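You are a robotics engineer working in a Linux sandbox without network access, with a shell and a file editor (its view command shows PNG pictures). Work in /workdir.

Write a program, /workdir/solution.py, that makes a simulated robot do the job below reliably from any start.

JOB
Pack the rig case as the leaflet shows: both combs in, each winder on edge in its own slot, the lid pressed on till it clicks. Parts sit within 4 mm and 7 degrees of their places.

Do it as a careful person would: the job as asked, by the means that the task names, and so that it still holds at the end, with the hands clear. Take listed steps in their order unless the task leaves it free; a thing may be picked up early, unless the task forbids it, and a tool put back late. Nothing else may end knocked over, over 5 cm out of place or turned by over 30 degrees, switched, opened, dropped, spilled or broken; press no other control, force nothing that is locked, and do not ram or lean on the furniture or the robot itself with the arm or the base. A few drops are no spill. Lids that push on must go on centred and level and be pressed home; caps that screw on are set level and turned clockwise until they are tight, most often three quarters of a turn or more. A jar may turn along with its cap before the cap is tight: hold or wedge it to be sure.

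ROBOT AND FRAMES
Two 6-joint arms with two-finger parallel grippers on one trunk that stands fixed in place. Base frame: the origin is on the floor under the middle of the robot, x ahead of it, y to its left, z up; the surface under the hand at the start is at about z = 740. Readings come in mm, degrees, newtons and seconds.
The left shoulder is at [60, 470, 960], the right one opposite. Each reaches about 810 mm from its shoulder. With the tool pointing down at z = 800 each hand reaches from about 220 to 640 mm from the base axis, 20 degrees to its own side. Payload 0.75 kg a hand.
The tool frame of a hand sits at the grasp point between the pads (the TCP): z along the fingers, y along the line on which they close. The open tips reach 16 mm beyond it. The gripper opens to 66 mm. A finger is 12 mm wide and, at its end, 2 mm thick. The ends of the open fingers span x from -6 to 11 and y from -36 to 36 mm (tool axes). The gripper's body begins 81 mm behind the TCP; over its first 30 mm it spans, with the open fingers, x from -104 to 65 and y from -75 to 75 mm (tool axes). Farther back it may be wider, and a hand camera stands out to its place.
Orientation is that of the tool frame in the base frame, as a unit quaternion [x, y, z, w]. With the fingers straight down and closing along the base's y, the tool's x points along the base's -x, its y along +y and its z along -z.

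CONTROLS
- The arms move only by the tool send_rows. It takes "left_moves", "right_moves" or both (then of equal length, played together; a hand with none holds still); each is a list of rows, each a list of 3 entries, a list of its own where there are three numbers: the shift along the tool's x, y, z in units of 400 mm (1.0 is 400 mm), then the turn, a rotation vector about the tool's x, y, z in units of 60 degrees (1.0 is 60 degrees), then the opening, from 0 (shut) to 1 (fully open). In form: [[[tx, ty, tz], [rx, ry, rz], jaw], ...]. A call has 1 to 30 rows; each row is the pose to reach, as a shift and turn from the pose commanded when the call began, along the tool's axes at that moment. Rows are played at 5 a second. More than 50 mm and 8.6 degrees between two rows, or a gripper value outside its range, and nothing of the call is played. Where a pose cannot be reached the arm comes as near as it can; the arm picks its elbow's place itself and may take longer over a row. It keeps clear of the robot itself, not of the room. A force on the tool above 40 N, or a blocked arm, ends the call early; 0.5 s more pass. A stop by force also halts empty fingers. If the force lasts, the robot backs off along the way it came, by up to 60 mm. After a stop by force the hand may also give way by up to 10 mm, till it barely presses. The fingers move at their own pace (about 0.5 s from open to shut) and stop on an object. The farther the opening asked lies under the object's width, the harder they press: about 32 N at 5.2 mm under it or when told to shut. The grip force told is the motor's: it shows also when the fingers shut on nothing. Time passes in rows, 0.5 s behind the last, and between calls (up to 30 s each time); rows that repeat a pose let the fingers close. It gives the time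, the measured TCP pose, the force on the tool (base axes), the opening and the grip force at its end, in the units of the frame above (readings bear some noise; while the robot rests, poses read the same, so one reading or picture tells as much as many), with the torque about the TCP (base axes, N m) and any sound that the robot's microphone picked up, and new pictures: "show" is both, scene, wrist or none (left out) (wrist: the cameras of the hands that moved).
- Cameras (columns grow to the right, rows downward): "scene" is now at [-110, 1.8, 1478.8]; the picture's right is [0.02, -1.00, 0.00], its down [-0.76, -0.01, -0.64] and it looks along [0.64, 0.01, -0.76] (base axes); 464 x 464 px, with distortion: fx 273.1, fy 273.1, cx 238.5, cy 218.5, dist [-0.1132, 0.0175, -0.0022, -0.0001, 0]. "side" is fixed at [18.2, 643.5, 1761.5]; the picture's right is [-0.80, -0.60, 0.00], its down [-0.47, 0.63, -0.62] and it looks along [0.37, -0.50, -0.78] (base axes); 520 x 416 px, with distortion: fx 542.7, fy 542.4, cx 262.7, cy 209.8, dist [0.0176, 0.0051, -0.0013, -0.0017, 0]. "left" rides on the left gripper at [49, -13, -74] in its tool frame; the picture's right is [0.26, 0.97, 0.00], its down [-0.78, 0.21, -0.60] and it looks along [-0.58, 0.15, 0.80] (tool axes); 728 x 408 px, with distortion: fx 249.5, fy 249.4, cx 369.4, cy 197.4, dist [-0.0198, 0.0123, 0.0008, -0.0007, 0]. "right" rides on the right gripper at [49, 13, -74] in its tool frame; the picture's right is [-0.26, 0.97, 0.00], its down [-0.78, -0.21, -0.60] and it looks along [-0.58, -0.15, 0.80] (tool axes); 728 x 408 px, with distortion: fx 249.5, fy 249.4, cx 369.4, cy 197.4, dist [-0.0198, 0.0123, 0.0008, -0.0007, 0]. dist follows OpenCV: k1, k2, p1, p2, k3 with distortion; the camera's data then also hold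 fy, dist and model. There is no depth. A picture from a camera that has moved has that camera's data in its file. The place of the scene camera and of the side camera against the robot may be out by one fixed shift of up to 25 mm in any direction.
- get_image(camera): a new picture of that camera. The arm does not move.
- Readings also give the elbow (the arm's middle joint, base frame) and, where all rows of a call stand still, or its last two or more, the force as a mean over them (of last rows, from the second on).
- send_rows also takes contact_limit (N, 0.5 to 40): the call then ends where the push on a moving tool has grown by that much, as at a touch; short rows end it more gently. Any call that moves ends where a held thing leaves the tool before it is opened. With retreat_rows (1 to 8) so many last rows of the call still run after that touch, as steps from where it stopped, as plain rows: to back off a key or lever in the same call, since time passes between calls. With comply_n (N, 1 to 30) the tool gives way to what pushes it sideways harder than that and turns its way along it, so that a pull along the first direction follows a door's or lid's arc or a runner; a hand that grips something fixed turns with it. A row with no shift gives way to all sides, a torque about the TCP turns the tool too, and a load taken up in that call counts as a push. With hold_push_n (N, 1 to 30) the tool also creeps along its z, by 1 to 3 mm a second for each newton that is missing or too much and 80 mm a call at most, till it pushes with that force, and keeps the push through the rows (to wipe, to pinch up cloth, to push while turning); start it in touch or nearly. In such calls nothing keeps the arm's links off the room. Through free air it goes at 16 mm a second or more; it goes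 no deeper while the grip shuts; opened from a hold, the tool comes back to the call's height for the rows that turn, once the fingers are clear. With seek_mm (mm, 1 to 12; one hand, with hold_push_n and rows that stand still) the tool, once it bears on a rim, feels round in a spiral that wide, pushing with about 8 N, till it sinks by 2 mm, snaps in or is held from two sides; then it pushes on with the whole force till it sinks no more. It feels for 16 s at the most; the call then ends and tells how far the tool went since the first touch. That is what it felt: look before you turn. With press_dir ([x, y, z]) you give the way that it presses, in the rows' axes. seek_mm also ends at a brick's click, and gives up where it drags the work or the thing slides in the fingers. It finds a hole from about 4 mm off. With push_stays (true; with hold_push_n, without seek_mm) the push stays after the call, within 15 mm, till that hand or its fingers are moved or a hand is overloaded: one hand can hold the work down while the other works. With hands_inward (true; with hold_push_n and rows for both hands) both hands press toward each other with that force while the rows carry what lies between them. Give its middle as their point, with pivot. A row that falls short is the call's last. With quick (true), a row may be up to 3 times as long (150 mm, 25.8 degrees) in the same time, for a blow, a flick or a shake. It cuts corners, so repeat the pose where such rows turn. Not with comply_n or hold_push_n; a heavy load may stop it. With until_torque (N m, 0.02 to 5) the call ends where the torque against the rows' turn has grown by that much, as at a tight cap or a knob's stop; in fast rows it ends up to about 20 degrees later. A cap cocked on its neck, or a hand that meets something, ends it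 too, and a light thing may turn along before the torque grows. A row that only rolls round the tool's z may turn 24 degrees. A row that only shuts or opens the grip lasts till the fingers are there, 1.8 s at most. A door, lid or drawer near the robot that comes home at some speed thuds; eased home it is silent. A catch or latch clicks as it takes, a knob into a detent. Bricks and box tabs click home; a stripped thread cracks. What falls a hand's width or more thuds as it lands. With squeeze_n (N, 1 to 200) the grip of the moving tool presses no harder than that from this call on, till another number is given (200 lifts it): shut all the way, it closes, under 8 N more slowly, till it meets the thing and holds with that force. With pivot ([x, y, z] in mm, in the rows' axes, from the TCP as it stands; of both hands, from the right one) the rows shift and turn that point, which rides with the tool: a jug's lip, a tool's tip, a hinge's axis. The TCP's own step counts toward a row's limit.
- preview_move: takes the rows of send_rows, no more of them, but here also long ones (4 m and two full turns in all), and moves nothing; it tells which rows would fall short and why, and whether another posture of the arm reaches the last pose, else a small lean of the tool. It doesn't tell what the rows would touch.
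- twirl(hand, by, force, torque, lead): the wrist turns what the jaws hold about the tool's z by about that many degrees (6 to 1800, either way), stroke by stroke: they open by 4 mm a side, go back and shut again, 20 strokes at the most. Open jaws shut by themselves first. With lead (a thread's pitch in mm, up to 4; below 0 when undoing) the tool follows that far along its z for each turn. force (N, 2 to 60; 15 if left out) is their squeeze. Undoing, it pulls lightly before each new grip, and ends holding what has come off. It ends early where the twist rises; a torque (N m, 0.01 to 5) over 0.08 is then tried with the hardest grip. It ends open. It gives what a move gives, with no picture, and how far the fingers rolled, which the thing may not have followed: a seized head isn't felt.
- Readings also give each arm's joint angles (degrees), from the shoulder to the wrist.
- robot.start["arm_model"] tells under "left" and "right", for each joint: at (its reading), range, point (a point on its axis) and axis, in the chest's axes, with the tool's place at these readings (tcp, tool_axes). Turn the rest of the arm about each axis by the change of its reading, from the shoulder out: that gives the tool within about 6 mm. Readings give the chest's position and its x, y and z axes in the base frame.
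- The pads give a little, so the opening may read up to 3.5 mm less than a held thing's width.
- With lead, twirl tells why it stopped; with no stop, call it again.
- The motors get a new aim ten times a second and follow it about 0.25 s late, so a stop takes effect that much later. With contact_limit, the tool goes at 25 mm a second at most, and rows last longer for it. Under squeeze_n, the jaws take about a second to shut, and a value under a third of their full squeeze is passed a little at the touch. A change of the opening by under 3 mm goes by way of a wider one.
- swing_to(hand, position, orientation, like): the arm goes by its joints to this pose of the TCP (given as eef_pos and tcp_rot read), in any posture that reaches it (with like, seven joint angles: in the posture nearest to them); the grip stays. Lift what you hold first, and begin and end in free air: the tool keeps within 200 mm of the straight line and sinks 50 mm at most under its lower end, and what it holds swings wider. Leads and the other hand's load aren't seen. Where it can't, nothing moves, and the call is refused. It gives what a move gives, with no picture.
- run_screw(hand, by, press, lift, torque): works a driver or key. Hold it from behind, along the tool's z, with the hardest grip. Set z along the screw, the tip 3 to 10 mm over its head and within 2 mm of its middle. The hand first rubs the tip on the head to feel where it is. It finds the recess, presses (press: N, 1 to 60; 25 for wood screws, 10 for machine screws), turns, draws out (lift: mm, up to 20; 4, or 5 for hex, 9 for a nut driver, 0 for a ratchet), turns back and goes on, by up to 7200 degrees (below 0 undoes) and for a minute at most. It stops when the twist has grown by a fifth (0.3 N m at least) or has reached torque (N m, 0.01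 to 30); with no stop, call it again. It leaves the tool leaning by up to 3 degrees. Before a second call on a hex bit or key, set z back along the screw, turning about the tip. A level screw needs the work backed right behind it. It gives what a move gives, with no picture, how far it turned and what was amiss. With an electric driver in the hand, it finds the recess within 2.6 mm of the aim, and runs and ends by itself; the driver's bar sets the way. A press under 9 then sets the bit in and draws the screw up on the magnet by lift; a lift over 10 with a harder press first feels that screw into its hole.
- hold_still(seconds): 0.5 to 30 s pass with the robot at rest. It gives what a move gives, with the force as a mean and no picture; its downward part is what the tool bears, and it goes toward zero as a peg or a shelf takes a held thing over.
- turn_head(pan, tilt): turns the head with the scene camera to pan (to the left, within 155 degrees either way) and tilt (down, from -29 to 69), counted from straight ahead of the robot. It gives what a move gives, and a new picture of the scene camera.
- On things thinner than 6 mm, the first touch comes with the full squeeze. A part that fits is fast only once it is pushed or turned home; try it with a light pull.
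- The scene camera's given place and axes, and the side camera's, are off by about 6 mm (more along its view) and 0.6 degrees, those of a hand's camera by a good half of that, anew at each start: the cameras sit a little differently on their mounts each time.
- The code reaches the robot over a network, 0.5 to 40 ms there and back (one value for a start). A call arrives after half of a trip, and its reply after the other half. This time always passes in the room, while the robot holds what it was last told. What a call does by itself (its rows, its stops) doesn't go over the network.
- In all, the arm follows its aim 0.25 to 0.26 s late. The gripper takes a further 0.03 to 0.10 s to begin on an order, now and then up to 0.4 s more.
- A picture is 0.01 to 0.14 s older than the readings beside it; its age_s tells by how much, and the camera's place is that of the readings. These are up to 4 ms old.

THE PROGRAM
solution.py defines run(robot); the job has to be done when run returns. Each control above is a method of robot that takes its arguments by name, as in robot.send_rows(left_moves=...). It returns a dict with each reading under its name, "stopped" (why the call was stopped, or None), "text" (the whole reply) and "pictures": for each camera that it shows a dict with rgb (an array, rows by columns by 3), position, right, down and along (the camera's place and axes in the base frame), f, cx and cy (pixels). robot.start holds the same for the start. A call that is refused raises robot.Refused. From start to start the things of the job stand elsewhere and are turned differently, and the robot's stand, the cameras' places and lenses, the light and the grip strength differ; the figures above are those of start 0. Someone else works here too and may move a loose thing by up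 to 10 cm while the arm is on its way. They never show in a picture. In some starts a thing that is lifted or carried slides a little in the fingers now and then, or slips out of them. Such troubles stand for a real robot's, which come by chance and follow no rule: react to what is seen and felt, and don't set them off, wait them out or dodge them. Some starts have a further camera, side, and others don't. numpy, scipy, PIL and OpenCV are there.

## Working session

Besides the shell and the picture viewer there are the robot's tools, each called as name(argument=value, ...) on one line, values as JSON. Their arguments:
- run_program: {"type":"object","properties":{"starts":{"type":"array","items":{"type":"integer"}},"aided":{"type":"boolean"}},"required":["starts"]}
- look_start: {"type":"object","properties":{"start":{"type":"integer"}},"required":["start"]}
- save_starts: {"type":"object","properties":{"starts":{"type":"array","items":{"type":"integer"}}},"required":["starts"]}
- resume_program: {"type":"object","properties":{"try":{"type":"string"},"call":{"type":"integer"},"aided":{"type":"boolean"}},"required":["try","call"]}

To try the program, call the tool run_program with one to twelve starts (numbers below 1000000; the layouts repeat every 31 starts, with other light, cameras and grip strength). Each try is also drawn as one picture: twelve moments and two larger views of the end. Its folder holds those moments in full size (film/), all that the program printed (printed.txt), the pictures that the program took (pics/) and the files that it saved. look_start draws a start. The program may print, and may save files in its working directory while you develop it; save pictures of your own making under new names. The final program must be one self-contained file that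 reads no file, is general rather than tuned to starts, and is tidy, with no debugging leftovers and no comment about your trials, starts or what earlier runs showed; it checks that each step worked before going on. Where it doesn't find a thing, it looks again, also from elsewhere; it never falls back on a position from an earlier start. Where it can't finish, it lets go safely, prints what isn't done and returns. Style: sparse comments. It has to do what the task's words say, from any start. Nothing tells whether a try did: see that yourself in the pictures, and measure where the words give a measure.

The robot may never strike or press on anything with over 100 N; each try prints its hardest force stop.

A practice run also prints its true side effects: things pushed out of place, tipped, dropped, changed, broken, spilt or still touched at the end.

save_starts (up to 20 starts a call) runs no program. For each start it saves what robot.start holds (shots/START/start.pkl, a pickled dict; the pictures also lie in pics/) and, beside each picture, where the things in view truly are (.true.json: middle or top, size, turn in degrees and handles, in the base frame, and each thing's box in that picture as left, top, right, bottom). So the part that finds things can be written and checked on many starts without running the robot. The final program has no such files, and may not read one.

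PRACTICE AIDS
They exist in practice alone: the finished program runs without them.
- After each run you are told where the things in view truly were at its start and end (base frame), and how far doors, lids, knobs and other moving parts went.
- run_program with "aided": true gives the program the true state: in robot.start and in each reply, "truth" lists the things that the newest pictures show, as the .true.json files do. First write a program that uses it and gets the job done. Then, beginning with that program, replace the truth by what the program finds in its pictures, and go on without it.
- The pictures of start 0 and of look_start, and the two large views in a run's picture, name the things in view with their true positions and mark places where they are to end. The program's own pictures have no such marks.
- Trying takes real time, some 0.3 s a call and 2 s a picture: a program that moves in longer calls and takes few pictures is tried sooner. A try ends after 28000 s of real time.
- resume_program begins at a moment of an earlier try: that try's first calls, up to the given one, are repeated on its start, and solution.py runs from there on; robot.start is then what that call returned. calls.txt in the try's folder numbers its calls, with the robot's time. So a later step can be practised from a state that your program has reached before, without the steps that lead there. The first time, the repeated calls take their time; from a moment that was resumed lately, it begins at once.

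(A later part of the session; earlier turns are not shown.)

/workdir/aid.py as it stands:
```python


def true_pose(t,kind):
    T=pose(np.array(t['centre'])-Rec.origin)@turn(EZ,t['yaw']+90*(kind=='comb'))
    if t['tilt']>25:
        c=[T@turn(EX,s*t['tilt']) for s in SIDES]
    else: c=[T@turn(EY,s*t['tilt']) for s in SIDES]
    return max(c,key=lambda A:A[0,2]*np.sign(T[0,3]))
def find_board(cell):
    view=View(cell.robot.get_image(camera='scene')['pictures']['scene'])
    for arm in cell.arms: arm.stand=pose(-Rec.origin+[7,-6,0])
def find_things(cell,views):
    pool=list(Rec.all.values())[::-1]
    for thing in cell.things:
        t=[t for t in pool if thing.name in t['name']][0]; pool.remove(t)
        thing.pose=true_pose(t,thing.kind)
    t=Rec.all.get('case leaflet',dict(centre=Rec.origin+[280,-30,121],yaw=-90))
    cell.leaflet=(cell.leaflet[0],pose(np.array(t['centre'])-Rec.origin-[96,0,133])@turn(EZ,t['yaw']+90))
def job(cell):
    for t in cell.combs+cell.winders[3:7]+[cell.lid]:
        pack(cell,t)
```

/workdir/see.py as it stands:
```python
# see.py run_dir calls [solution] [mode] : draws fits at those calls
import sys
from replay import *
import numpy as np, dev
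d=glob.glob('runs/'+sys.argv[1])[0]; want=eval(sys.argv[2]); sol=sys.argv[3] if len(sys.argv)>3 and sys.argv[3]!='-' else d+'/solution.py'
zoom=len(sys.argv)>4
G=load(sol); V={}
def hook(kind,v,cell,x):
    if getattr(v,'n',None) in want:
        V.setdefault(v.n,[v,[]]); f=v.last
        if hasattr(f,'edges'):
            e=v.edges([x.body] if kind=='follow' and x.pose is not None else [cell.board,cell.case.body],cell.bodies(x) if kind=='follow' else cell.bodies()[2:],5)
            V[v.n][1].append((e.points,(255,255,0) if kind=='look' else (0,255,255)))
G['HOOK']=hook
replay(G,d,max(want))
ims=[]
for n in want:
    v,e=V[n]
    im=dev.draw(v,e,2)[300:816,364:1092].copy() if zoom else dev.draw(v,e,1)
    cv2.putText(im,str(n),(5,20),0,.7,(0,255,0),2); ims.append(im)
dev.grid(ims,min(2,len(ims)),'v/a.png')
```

```bash
cd /workdir; grep -v " look " runs/009_start22/log.txt | cut -c1-150 | head -120
```

```text
[22 38s] PLAN comb at [-135. 143. 8.] right home cost 1.21 face 0 pad [-13. 0. 1.2] pitch 24.0 skew [0. 0. 0.] goal [0. 45.6 12.5] lean 0.0
[25 47s] follow comb True 259 0.96 moved [0.1 0.3 0.3 -0.2 0.2 0.2] est-true [0.1 0.3 0.3] yaw 0.2 tilt 0.2/0
[26 49s] move right err [-1.8 -2.9 -6.4 -0.5 0.7 -0. ] dq*10 [-0.9 3.7 4.6 3.1 0.3 -1.7] q [55. 55. 58. 19. 50. 131.]
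[29 52s] follow comb True 307 0.94 moved [-0. -0.1 0.1 0.2 -0. -0. ] est-true [0. 0.3 0.4] yaw 0.2 tilt 0.2/0
[31 54s]  grasp 0 off [0.4 0.4 1.6 1. -0.8 0.2]
[34 57s] follow comb True 303 0.87 moved [-0.2 -0.4 1.1 0.7 -0.5 0.3] est-true [0.1 0.1 -0.1] yaw 0.2 tilt 0.7/0
[37 68s] follow case True 223 0.85 moved [-0. -0.3 -0.1 0. -0. 0. ] est-true [-0. -0.3 -12.1] yaw -90.0 tilt 0.0/0
[37 68s] follow comb True 335 0.95 moved [0.6 -0.3 -1.3 0.5 2.8 -0.4] est-true [0.1 -0. 0.3] yaw -0.4 tilt 2.8/3
[38 70s]  aligned 15 off [0. -0.6 33.7 0.1 0.3 -0.3]
[39 71s]  aligned 11 off [-1.1 -1.4 28.1 -0.2 0.4 -0.2]
[40 72s] follow case True 219 0.94 moved [0.4 -0.5 0.6 -0.1 0. 0.3] est-true [0.3 -0.7 -11.6] yaw -89.7 tilt 0.1/0
[40 72s] follow comb True 349 0.97 moved [0. 0. -0.1 0.1 0.1 0.1] est-true [-0.2 -0.3 0.1] yaw -0.1 tilt 0.4/1
[40 72s]  p 0.0 f 3.5 0 off [-1.2 -1.2 27.2 -0.1 0.4 -0.4]
[41 72s]  p 0.2 f 3.6 0 off [-1.1 -0.7 23.9 -0.1 0.4 -0.3]
[42 74s]  p 0.0 f 3.7 0 off [-1.1 -1.5 20.8 -0.2 0.5 -0.2]
[43 74s]  p 0.0 f 2.3 0 off [0.4 0.2 19.5 -0.3 0.5 -0.4]
[44 75s]  p 0.8 f 2.8 0 off [0.3 0.9 16.8 -0.4 0.6 -0.4]
[45 76s]  p 0.0 f 2.5 0 off [0.3 1.1 14.5 -0.4 0.6 -0.4]
[46 77s]  p 1.0 f 2.1 0 off [0.4 1.4 14.3 -0.4 0.6 -0.4]
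[47 78s]  p 0.6 f 1.3 0 off [0.4 1.1 12.8 -0.4 0.6 -0.3]
[48 79s]  p 0.0 f 0.1 0 off [0.1 -0.1 10.8 -0.6 0.8 -0.2]
[49 80s]  p 0.0 f 0.4 0 off [-0.8 -0.5 6.5 -0.3 0.7 -0.3]
[50 81s]  p 0.0 f 3.9 0 off [-0.1 -0.5 1.1 -0.3 0.7 -0.3]
[51 82s]  p 1.5 f 4.3 0 off [0.4 -0.4 1. -0.3 0.6 -0.3]
[52 83s]  p 2.6 f 4.9 0 off [0.8 1. 0.8 -0.2 0.5 -0.5]
[55 87s] follow comb True 273 0.99 moved [-0.2 0. -1.4 0.5 -0.7 0. ] est-true [-0.4 -0.1 0.3] yaw -0.1 tilt 0.4/0
[55 87s]  released 0 off [0.6 0.3 -0.2 0.3 -0.2 -0.1]
[55 87s] PLAN comb at [-120. -54. 8.] right home cost 1.2 face 0 pad [-13. 0. 1.2] pitch 16.0 skew [0. 0. 0.] goal [0.7 -69.6 13. ] lean 0.06
[58 98s] follow comb True 239 0.93 moved [-0. -0.1 -0.1 -0.3 -0. -0.5] est-true [-0. -0.1 -0.1] yaw 0.5 tilt 0.3/0
[62 103s] follow comb True 356 0.98 moved [0.2 -0.2 0.2 0.1 0. -0. ] est-true [0.2 -0.3 0.1] yaw 0.4 tilt 0.2/0
[64 105s]  grasp 0 off [-1.1 0.7 1.9 0.8 -0.6 -0.3]
[67 109s] follow comb True 345 0.94 moved [-0.3 0.9 1.9 0.9 -0.3 -0.5] est-true [0.3 -0.2 -0.1] yaw 0.3 tilt 0.5/0
[70 119s] follow case True 226 0.68 moved [0.1 0.2 -0.1 0. 0. -0.3] est-true [0.4 -0.5 -11.7] yaw 90.0 tilt 0.0/0
[70 119s] follow comb True 346 0.88 moved [-0.1 -0.2 0.5 0.2 -0.3 -0.1] est-true [-0.1 -0.9 0. ] yaw 0.1 tilt 0.2/0
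[71 121s]  aligned 15 off [1.3 0.6 34.9 0.1 -0.3 0.2]
[72 122s] follow case True 235 0.7 moved [0. 0. -0. 0. -0. 0.] est-true [0.4 -0.5 -11.7] yaw -90.0 tilt 0.0/0
[72 122s] follow comb True 353 0.88 moved [0. -0.1 0.1 0.2 -0. 0.1] est-true [-0.4 -0.8 0.5] yaw 0.3 tilt 0.4/0
[72 122s]  p 0.0 f 3.8 0 off [1.2 0.5 34.7 0.2 -0.3 0.2]
[73 122s]  p 0.0 f 3.6 0 off [0.5 -0.1 31. 0.2 -0.3 -0. ]
[74 124s]  p 0.0 f 4.0 0 off [-0.1 -0.4 27.2 0.2 -0.3 -0. ]
[75 124s]  p 0.6 f 3.6 0 off [-0.6 -0.7 24.3 0.1 -0.3 -0.1]
[76 125s]  p 0.0 f 3.3 0 off [-1.1 -1.2 21.8 0.1 -0.2 -0. ]
[77 126s]  p 0.0 f 3.2 0 off [-0.8 -0.8 20.5 0.2 -0.3 0.1]
[78 127s]  p 0.0 f 3.9 0 off [-0.8 -0.9 19. 0.2 -0.4 0.1]
[79 128s]  p 0.0 f 4.1 0 off [-0.8 -1.7 14.6 0.1 -0.4 -0. ]
[80 129s]  p 0.0 f 1.6 0 off [-0.5 0.1 10.3 -0.4 0.1 -0.1]
[81 130s]  p 0.0 f 2.4 0 off [-0.2 0. 6.9 -0.5 0.2 -0.1]
[82 131s]  p 0.0 f 3.4 0 off [-0.4 0. 1.7 -0.6 0.4 -0.1]
[83 132s]  p 1.5 f 5.9 0 off [0.3 0.4 1. -0.6 0.3 -0.2]
[84 133s]  p 2.0 f 7.7 0 off [0.9 0.7 0.2 -0.6 0.3 -0.2]
[87 137s] follow comb True 272 0.92 moved [-0.4 -0.2 -0.2 0.5 -0.2 0.1] est-true [-0. -0.9 0.7] yaw -0.0 tilt 0.1/0
[87 137s]  released 0 off [0.3 0.7 -0.3 -0. 0. -0.3]
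[87 137s] PLAN long green winder at [-79. 312. 15.] left home cost 4.8 face 0 pad [24. 0. 8.] pitch 40.0 skew [0. 0. 0.] goal [52.3 45.8 22. ] lean 2.
[91 150s] follow long green winder True 120 0.94 moved [0.1 0.3 -0. -0.1 0. -0. ] est-true [0.1 0.3 -0. ] yaw -0.0 tilt 0.1/0
[95 155s] follow long green winder True 152 0.99 moved [-0. 0.1 0.2 0.3 0. 0.2] est-true [0.1 0.3 0.2] yaw 0.2 tilt 0.1/0
[97 157s]  grasp 0 off [-1. -0.2 -0.9 -0.1 -0.1 0. ]
[100 160s] follow long green winder False 20 0.09 moved [0.6 0.5 1.9 1.5 0.5 -1.1] est-true [-3.3 0.2 0.2] yaw 0.1 tilt 0.4/1
[100 160s] follow long green winder True 149 0.77 moved [2.4 12. 2.3 1.9 -0.2 0.8] est-true [-0.9 12.2 2.5] yaw 0.9 tilt 2.0/1
[103 168s] follow comb True 232 0.95 moved [-0.2 -1.7 0.2 -0. 0. -0. ] est-true [-0.6 -1.8 0.5] yaw -0.1 tilt 0.3/0
[103 168s] follow long green winder True 105 0.62 moved [0.1 0.5 -1.7 1.2 -0.2 0.2] est-true [-0. -13.5 2.2] yaw 1.0 tilt 2.9/5
[104 170s]  aligned 15 off [0.3 0.1 31. 0.2 0. 0. ]
[105 170s] follow comb True 272 0.91 moved [-0. 0. 0.1 -0. 0. -0.1] est-true [-0.6 -1.8 0.6] yaw -0.2 tilt 0.3/0
[105 170s] follow long green winder True 124 0.71 moved [-0.3 -0.6 -1.4 0.8 -0.1 -0.3] est-true [-0.8 -14.5 1.3] yaw 0.6 tilt 2.6/4
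[105 170s]  p 0.0 f 3.4 0 off [0. -0.4 29. 1. -0.1 -0.2]
[106 171s]  p 0.0 f 2.6 0 off [-1.1 0.2 24.7 1.1 0.1 -0.2]
[107 172s]  p 2.0 f 3.3 0 off [-0. 0. 23.2 1. -0.1 0.1]
[108 173s]  p 1.8 f 3.7 0 off [-0.5 -0. 19.8 0.9 -0. 0.1]
[109 174s]  p 0.0 f 3.8 0 off [-1.5 0.3 16. 1.1 0.2 -0. ]
[110 175s]  p 0.9 f 3.0 0 off [1. -0.5 15.7 1. 0.2 -0.2]
[111 176s]  p 1.4 f 3.3 0 off [1.5 -0.3 15.2 0.9 0.3 0. ]
[112 177s]  p 2.5 f 3.2 0 off [1.5 -0.4 15.2 0.9 0.3 0. ]
[113 178s]  p 3.3 f 3.7 0 off [1.6 -0.4 15.2 0.9 0.4 0.1]
[115 183s] follow comb True 322 0.94 moved [-0.2 0. 0. -0. 0. 0. ] est-true [-0.8 -1.8 0.6] yaw -0.1 tilt 0.3/0
[115 183s] follow long green winder True 137 0.72 moved [-0.1 0.2 -1.1 0.4 -0.4 -0.2] est-true [-0. -14.1 1. ] yaw 0.8 tilt 2.6/4
[115 183s]  p 2.8 f 3.8 1 off [1.1 -1.2 13.7 1.1 -0.1 -0. ]
[116 184s]  p 5.3 f 4.7 1 off [1.1 -1.6 13.1 0.9 -0.3 0. ]
[118 189s] follow comb True 339 0.94 moved [-0. -0.1 0. -0. -0. -0.1] est-true [-0.8 -1.8 0.6] yaw -0.3 tilt 0.3/0
[118 189s] follow long green winder True 127 0.64 moved [0.1 0.4 -1.5 1.7 -0.3 0.1] est-true [-0.4 -13.6 -0.1] yaw 0.8 tilt 3.9/6
[118 189s]  p 3.8 f 5.0 2 off [0.7 -2.5 10.6 2.6 -0.5 0.1]
[120 195s] follow comb True 340 0.94 moved [0.4 -0. -0.1 -0. 0. -0.1] est-true [-0.4 -1.9 0.6] yaw -0.4 tilt 0.3/0
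[120 195s] follow long green winder True 115 0.63 moved [-0. 2.5 -0.9 1.6 -0.1 0. ] est-true [-0.1 -11.5 -0.7] yaw 0.8 tilt 5.2/8
[120 195s]  p 2.3 f 4.2 3 off [0.6 -1.3 8.1 4.1 -0.7 0.2]
[121 196s]  p 6.8 f 4.7 3 off [-0.1 -1.2 8. 3.6 -1.4 0.1]
[122 197s] move left err [-1.5 0.9 -7.2 0.4 0.6 -0.1] dq*10 [0. 7. -1.9 1.6 2.4 -1. ] q [-31. 62. 46. -45. 55. -106.]
[123 198s] follow comb True 222 0.92 moved [-1.3 0.1 0.1 -0. 0. 0.2] est-true [-0.7 -1.8 0.7] yaw -0.2 tilt 0.3/0
[123 198s] follow long green winder True 105 0.58 moved [-0.1 0.2 -0.6 0.8 -0. -0.2] est-true [-0.3 -11.6 0.1] yaw 0.5 tilt 2.2/6
[124 199s]  aligned 15 off [0.4 1. 30.8 0. -0.1 0. ]
[125 200s] follow comb True 227 0.9 moved [0.1 -0. 0.1 -0. 0. 0. ] est-true [-0.6 -1.8 0.7] yaw -0.2 tilt 0.2/0
[125 200s] follow long green winder True 109 0.6 moved [-0.1 0.1 -0.5 0.8 0. -0.1] est-true [0.1 -11.7 0.1] yaw 0.7 tilt 2.4/5
[125 200s]  p 0.0 f -3.8 0 off [0. 1.3 29.7 0.8 -0.1 -0.1]
[126 201s]  p 2.8 f -1.9 0 off [-0.1 0.1 29. 0.7 -0.4 -0.1]
[127 202s]  p 1.3 f -2.4 0 off [-1.7 -0.1 24.5 0.6 -0.5 -0. ]
[128 203s]  p 1.9 f -2.0 0 off [-2.1 -0.4 21.8 0.3 -0.7 -0. ]
[129 204s]  p 7.7 f 2.2 0 off [-0.2 -1.9 26.7 -0.1 -1.3 -0.3]
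[131 209s] follow comb True 243 0.92 moved [0.1 0. -0. -0. -0. 0. ] est-true [-0.5 -1.8 0.7] yaw -0.1 tilt 0.2/0
[131 209s] follow long green winder True 122 0.66 moved [-0.1 0.1 -0.3 0.7 0.3 0.1] est-true [-0.4 -11.5 -0.2] yaw 0.7 tilt 3.2/4
[131 209s]  p 8.5 f 1.9 1 off [2.5 -0.5 26.4 0.7 -1. -0.1]
[133 215s] follow comb True 267 0.94 moved [-0.1 0.3 -0. -0. -0. 0. ] est-true [-0.6 -1.5 0.7] yaw -0.1 tilt 0.2/0
[133 215s] follow long green winder True 121 0.64 moved [0.1 -0.5 -0.1 0.2 -0.1 0.1] est-true [-0.2 -11. -0.9] yaw 0.7 tilt 3.1/4
[133 215s]  p 3.9 f -0.2 2 off [0.6 -0.3 20.8 1.1 -0.7 -0.2]
[135 220s] follow comb True 247 0.92 moved [0.2 0. -0.1 -0. -0. 0. ] est-true [-0.4 -1.5 0.6] yaw -0.1 tilt 0.2/0
[135 220s] follow long green winder True 127 0.66 moved [-0.1 0. -0.1 0.3 0.2 0. ] est-true [0.2 -11.6 -0.8] yaw 0.8 tilt 3.3/4
[135 220s]  p 7.0 f 1.4 3 off [1.9 -2. 23. 1.3 -0.8 -0.2]
[137 222s] follow comb True 198 0.92 moved [-0.3 -0.3 0. -0. 0. -0.1] est-true [-0.7 -1.8 0.6] yaw -0.2 tilt 0.2/0
[137 222s] follow long green winder True 119 0.68 moved [-0.1 0.1 -0.2 0.3 0.2 -0. ] est-true [-0.9 -11.3 -0.2] yaw -0.2 tilt 1.9/3
[138 223s]  aligned 15 off [-0.3 0.4 33.1 -0. -0. -0.1]
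[139 224s] follow comb True 214 0.91 moved [0.2 -0.1 -0. -0. 0. 0. ] est-true [-0.5 -1.8 0.6] yaw -0.1 tilt 0.2/0
[139 224s] follow long green winder True 119 0.68 moved [-0.1 0. -0. 0. 0.2 0. ] est-true [-0.5 -11.6 -1. ] yaw -0.2 tilt 2.0/3
[139 224s]  p 0.0 f 3.5 0 off [-0.6 0.4 32.8 -0.2 0.2 -0.1]
[140 225s]  p 0.0 f 4.3 0 off [-1.9 1.1 27. 0. 0.4 -0.1]
[141 226s]  p 0.0 f 2.9 0 off [0.4 -0.1 23.1 0.2 0.3 0. ]
[142 227s]  p 0.5 f 3.0 0 off [1. -0.4 20.1 0.2 0.4 -0. ]
[143 228s]  p 1.3 f 2.5 0 off [0.7 -0.6 19.8 0.2 0.3 -0.1]
[144 229s]  p 0.0 f 1.7 0 off [-1.7 0.5 14.5 0.4 0.6 -0.2]
[145 230s]  p 1.6 f 4.6 0 off [0.2 -0.8 14.9 0.1 0.3 -0.3]
[146 231s]  p 3.8 f 5.7 0 off [0.8 -1.1 13.8 0.1 0.2 -0.3]
[148 236s] follow comb True 276 0.93 moved [-0. 0.5 -0. -0. 0. -0. ] est-true [-0.5 -1.3 0.6] yaw -0.1 tilt 0.2/0
[148 236s] follow long green winder True 123 0.67 moved [-0. 0.3 -0.1 0.1 -0. -0.1] est-true [-0.4 -10.5 -0.5] yaw 0.6 tilt 2.0/3
[148 236s]  p 4.3 f 4.8 1 off [2.4 -2.1 13.3 -0.1 0.2 -0.3]
[150 241s] follow comb True 282 0.95 moved [1.1 -0.2 -0.2 -0. 0. 0.1] est-true [-0.4 -1.5 0.4] yaw -0.0 tilt 0.2/0
```

```bash
cd /workdir && grep "follow lid" runs/009_start22/log.txt | cut -c1-150; python3 see.py 009_start22 "[100,103,105,123]"
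```

```text
[305 475s] follow lid True 98 0.62 moved [0.3 -0. 1. 1.1 -0.6 -0.1] est-true [0.3 -0. 1. ] yaw -0.1 tilt 1.2/0
[309 480s] follow lid True 159 0.81 moved [-0.1 0.1 -0.6 0. 0.7 -0.3] est-true [0.3 0. 0.3] yaw -0.4 tilt 1.1/0
[314 485s] follow lid True 112 0.65 moved [-0.6 0.2 -0.2 -0.1 0.4 -0.4] est-true [0.2 -0.4 0.3] yaw -0.4 tilt 1.3/0
[316 490s] follow lid False 36 0.36 moved [0. -2.7 -0.8 -1.1 -0. -0.1] est-true [0.4 -1.5 11.5] yaw 0.1 tilt 0.2/0
[316 490s] follow lid True 73 0.69 moved [-0.3 -0. -9. -2.4 1.1 0.9] est-true [0.1 -1.5 2.5] yaw 1.1 tilt 2.9/0
[318 492s] follow lid True 50 0.6 moved [-0. 0.2 -0.1 0.8 -0. 0.7] est-true [-0.8 -3. 2.4] yaw 0.6 tilt 0.7/7
[323 500s] follow lid True 49 0.65 moved [-0.1 -1.6 -0.2 -1.6 0.1 -0.3] est-true [0.2 -2.1 1.8] yaw 0.2 tilt 0.7/2
[326 506s] follow lid True 64 0.72 moved [-0.1 -0.5 -0.1 -1. 0.1 -0.1] est-true [-0.5 -2.2 2.2] yaw 0.1 tilt 1.5/2
[328 512s] follow lid False 38 0.47 moved [0.4 0.1 -1.5 -0.9 0.2 -1.8] est-true [-0.1 -1.6 2.2] yaw 0.1 tilt 1.5/1
[328 512s] follow lid True 75 0.67 moved [1.7 -0.6 5.6 10.5 -1.7 -2.4] est-true [1.6 -2.2 7.8] yaw -2.2 tilt 10.1/1
[330 515s] follow lid True 65 0.64 moved [0. -0. 0.6 0.8 0. 0.2] est-true [2.4 -1.7 8.2] yaw -1.8 tilt 0.4/10
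[332 517s] follow lid False 48 0.45 moved [0. 3.9 0.1 2.2 0. 0.7] est-true [1. -4.9 8.2] yaw -1.9 tilt 0.8/1
[332 517s] follow lid True 57 0.83 moved [0.1 0.4 -1.1 0.8 -0.2 1.4] est-true [1.1 -4.5 7.1] yaw -0.5 tilt 0.4/1
[336 524s] follow lid False 46 0.43 moved [-0.1 3.7 0.5 1. 0. 0.1] est-true [1.4 -5.4 7.1] yaw -0.7 tilt 0.8/0
[336 524s] follow lid True 62 0.6 moved [0.4 3.9 3.6 4.1 0.8 -0.6] est-true [1.8 -1.4 10.7] yaw -1.3 tilt 4.9/0
[338 530s] follow lid True 65 0.6 moved [0.1 -0. 0.4 0.4 0. -0.1] est-true [2.2 -0.4 11. ] yaw -1.2 tilt 5.3/0
[340 535s] follow lid True 71 0.66 moved [0. -0.9 0.2 0.2 0.1 -0. ] est-true [1.8 -2. 11.1] yaw -1.2 tilt 5.6/0
[342 538s] follow lid True 64 0.76 moved [-0. 1.1 0.1 0.1 0. 0. ] est-true [1.9 -0.3 11.6] yaw -0.9 tilt 0.3/5
[344 540s] follow lid True 70 0.67 moved [0. 0.7 0.3 0.9 0.1 0.2] est-true [2.1 -0. 12.1] yaw -0.6 tilt 1.1/2
[349 548s] follow lid True 73 0.66 moved [0. 0.5 0.7 0.9 0.1 -0.3] est-true [2.5 -0.9 12. ] yaw -0.6 tilt 2.5/0
[352 554s] follow lid True 76 0.74 moved [0. -1.1 0.1 0.1 -0. -0. ] est-true [2.5 -2.1 12. ] yaw -0.5 tilt 2.7/0
[354 560s] follow lid True 75 0.74 moved [0. 1. 0.2 -0.1 -0. 0. ] est-true [2.6 -0.2 12.1] yaw -0.5 tilt 2.7/0
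[358 567s] follow lid True 67 0.74 moved [3.1 -0.6 -1.9 0.2 3.1 0.3] est-true [1.3 -1.7 25.6] yaw -1.0 tilt 3.6/3
```

View /workdir/v/a.png

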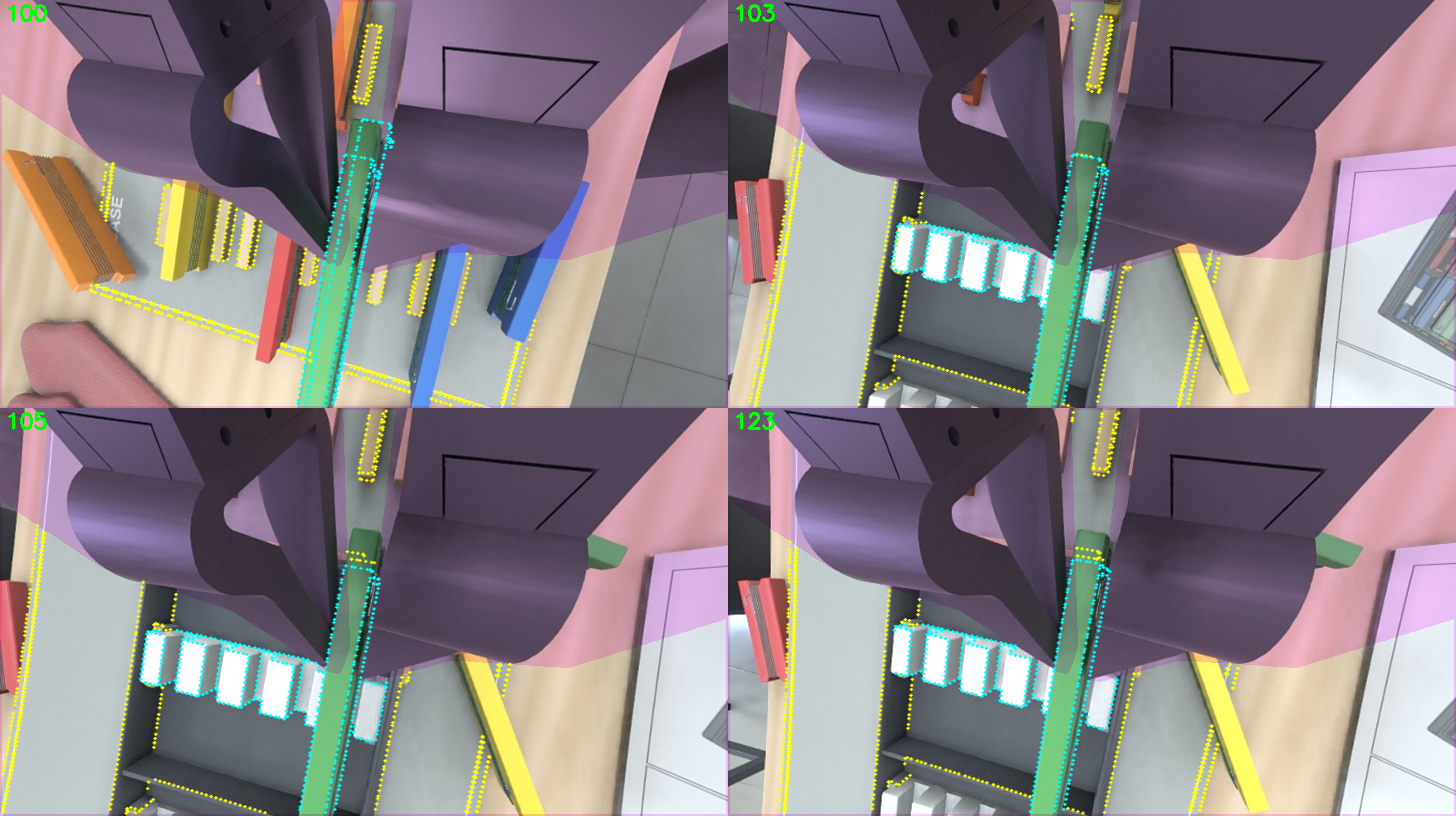

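```bash
cd /workdir && ls && wc -l src/*.py aid.py rec.py && cat mk.sh
```

```text
G.json
__pycache__
aid.py
bun.py
bun2.py
dev.py
ed.py
exp.py
fing.py
fr.py
fr2.py
kerr.pkl
kerr.py
kerr2.py
mk.sh
pics
plantest.py
probe_lib.py
rec.py
replay.py
runs
see.py
shots
solution.py
src
start0
tab.py
tab.txt
v
  156 src/a_geom.py
  303 src/b_vision.py
   51 src/c_fingers.py
  133 src/d_kit.py
  167 src/e_arm.py
  178 src/f_cell.py
  116 src/h_plan.py
  135 src/i_pack.py
   31 src/j_run.py
   21 aid.py
   69 rec.py
 1360 total
#!/bin/bash
# mk.sh [extra files] : dev build
cd /workdir; (echo "import os; os.environ['OMP_NUM_THREADS']=os.environ['OPENBLAS_NUM_THREADS']='1'"; cat src/*.py "$@" rec.py) > solution.py; python3 -m py_compile solution.py
```

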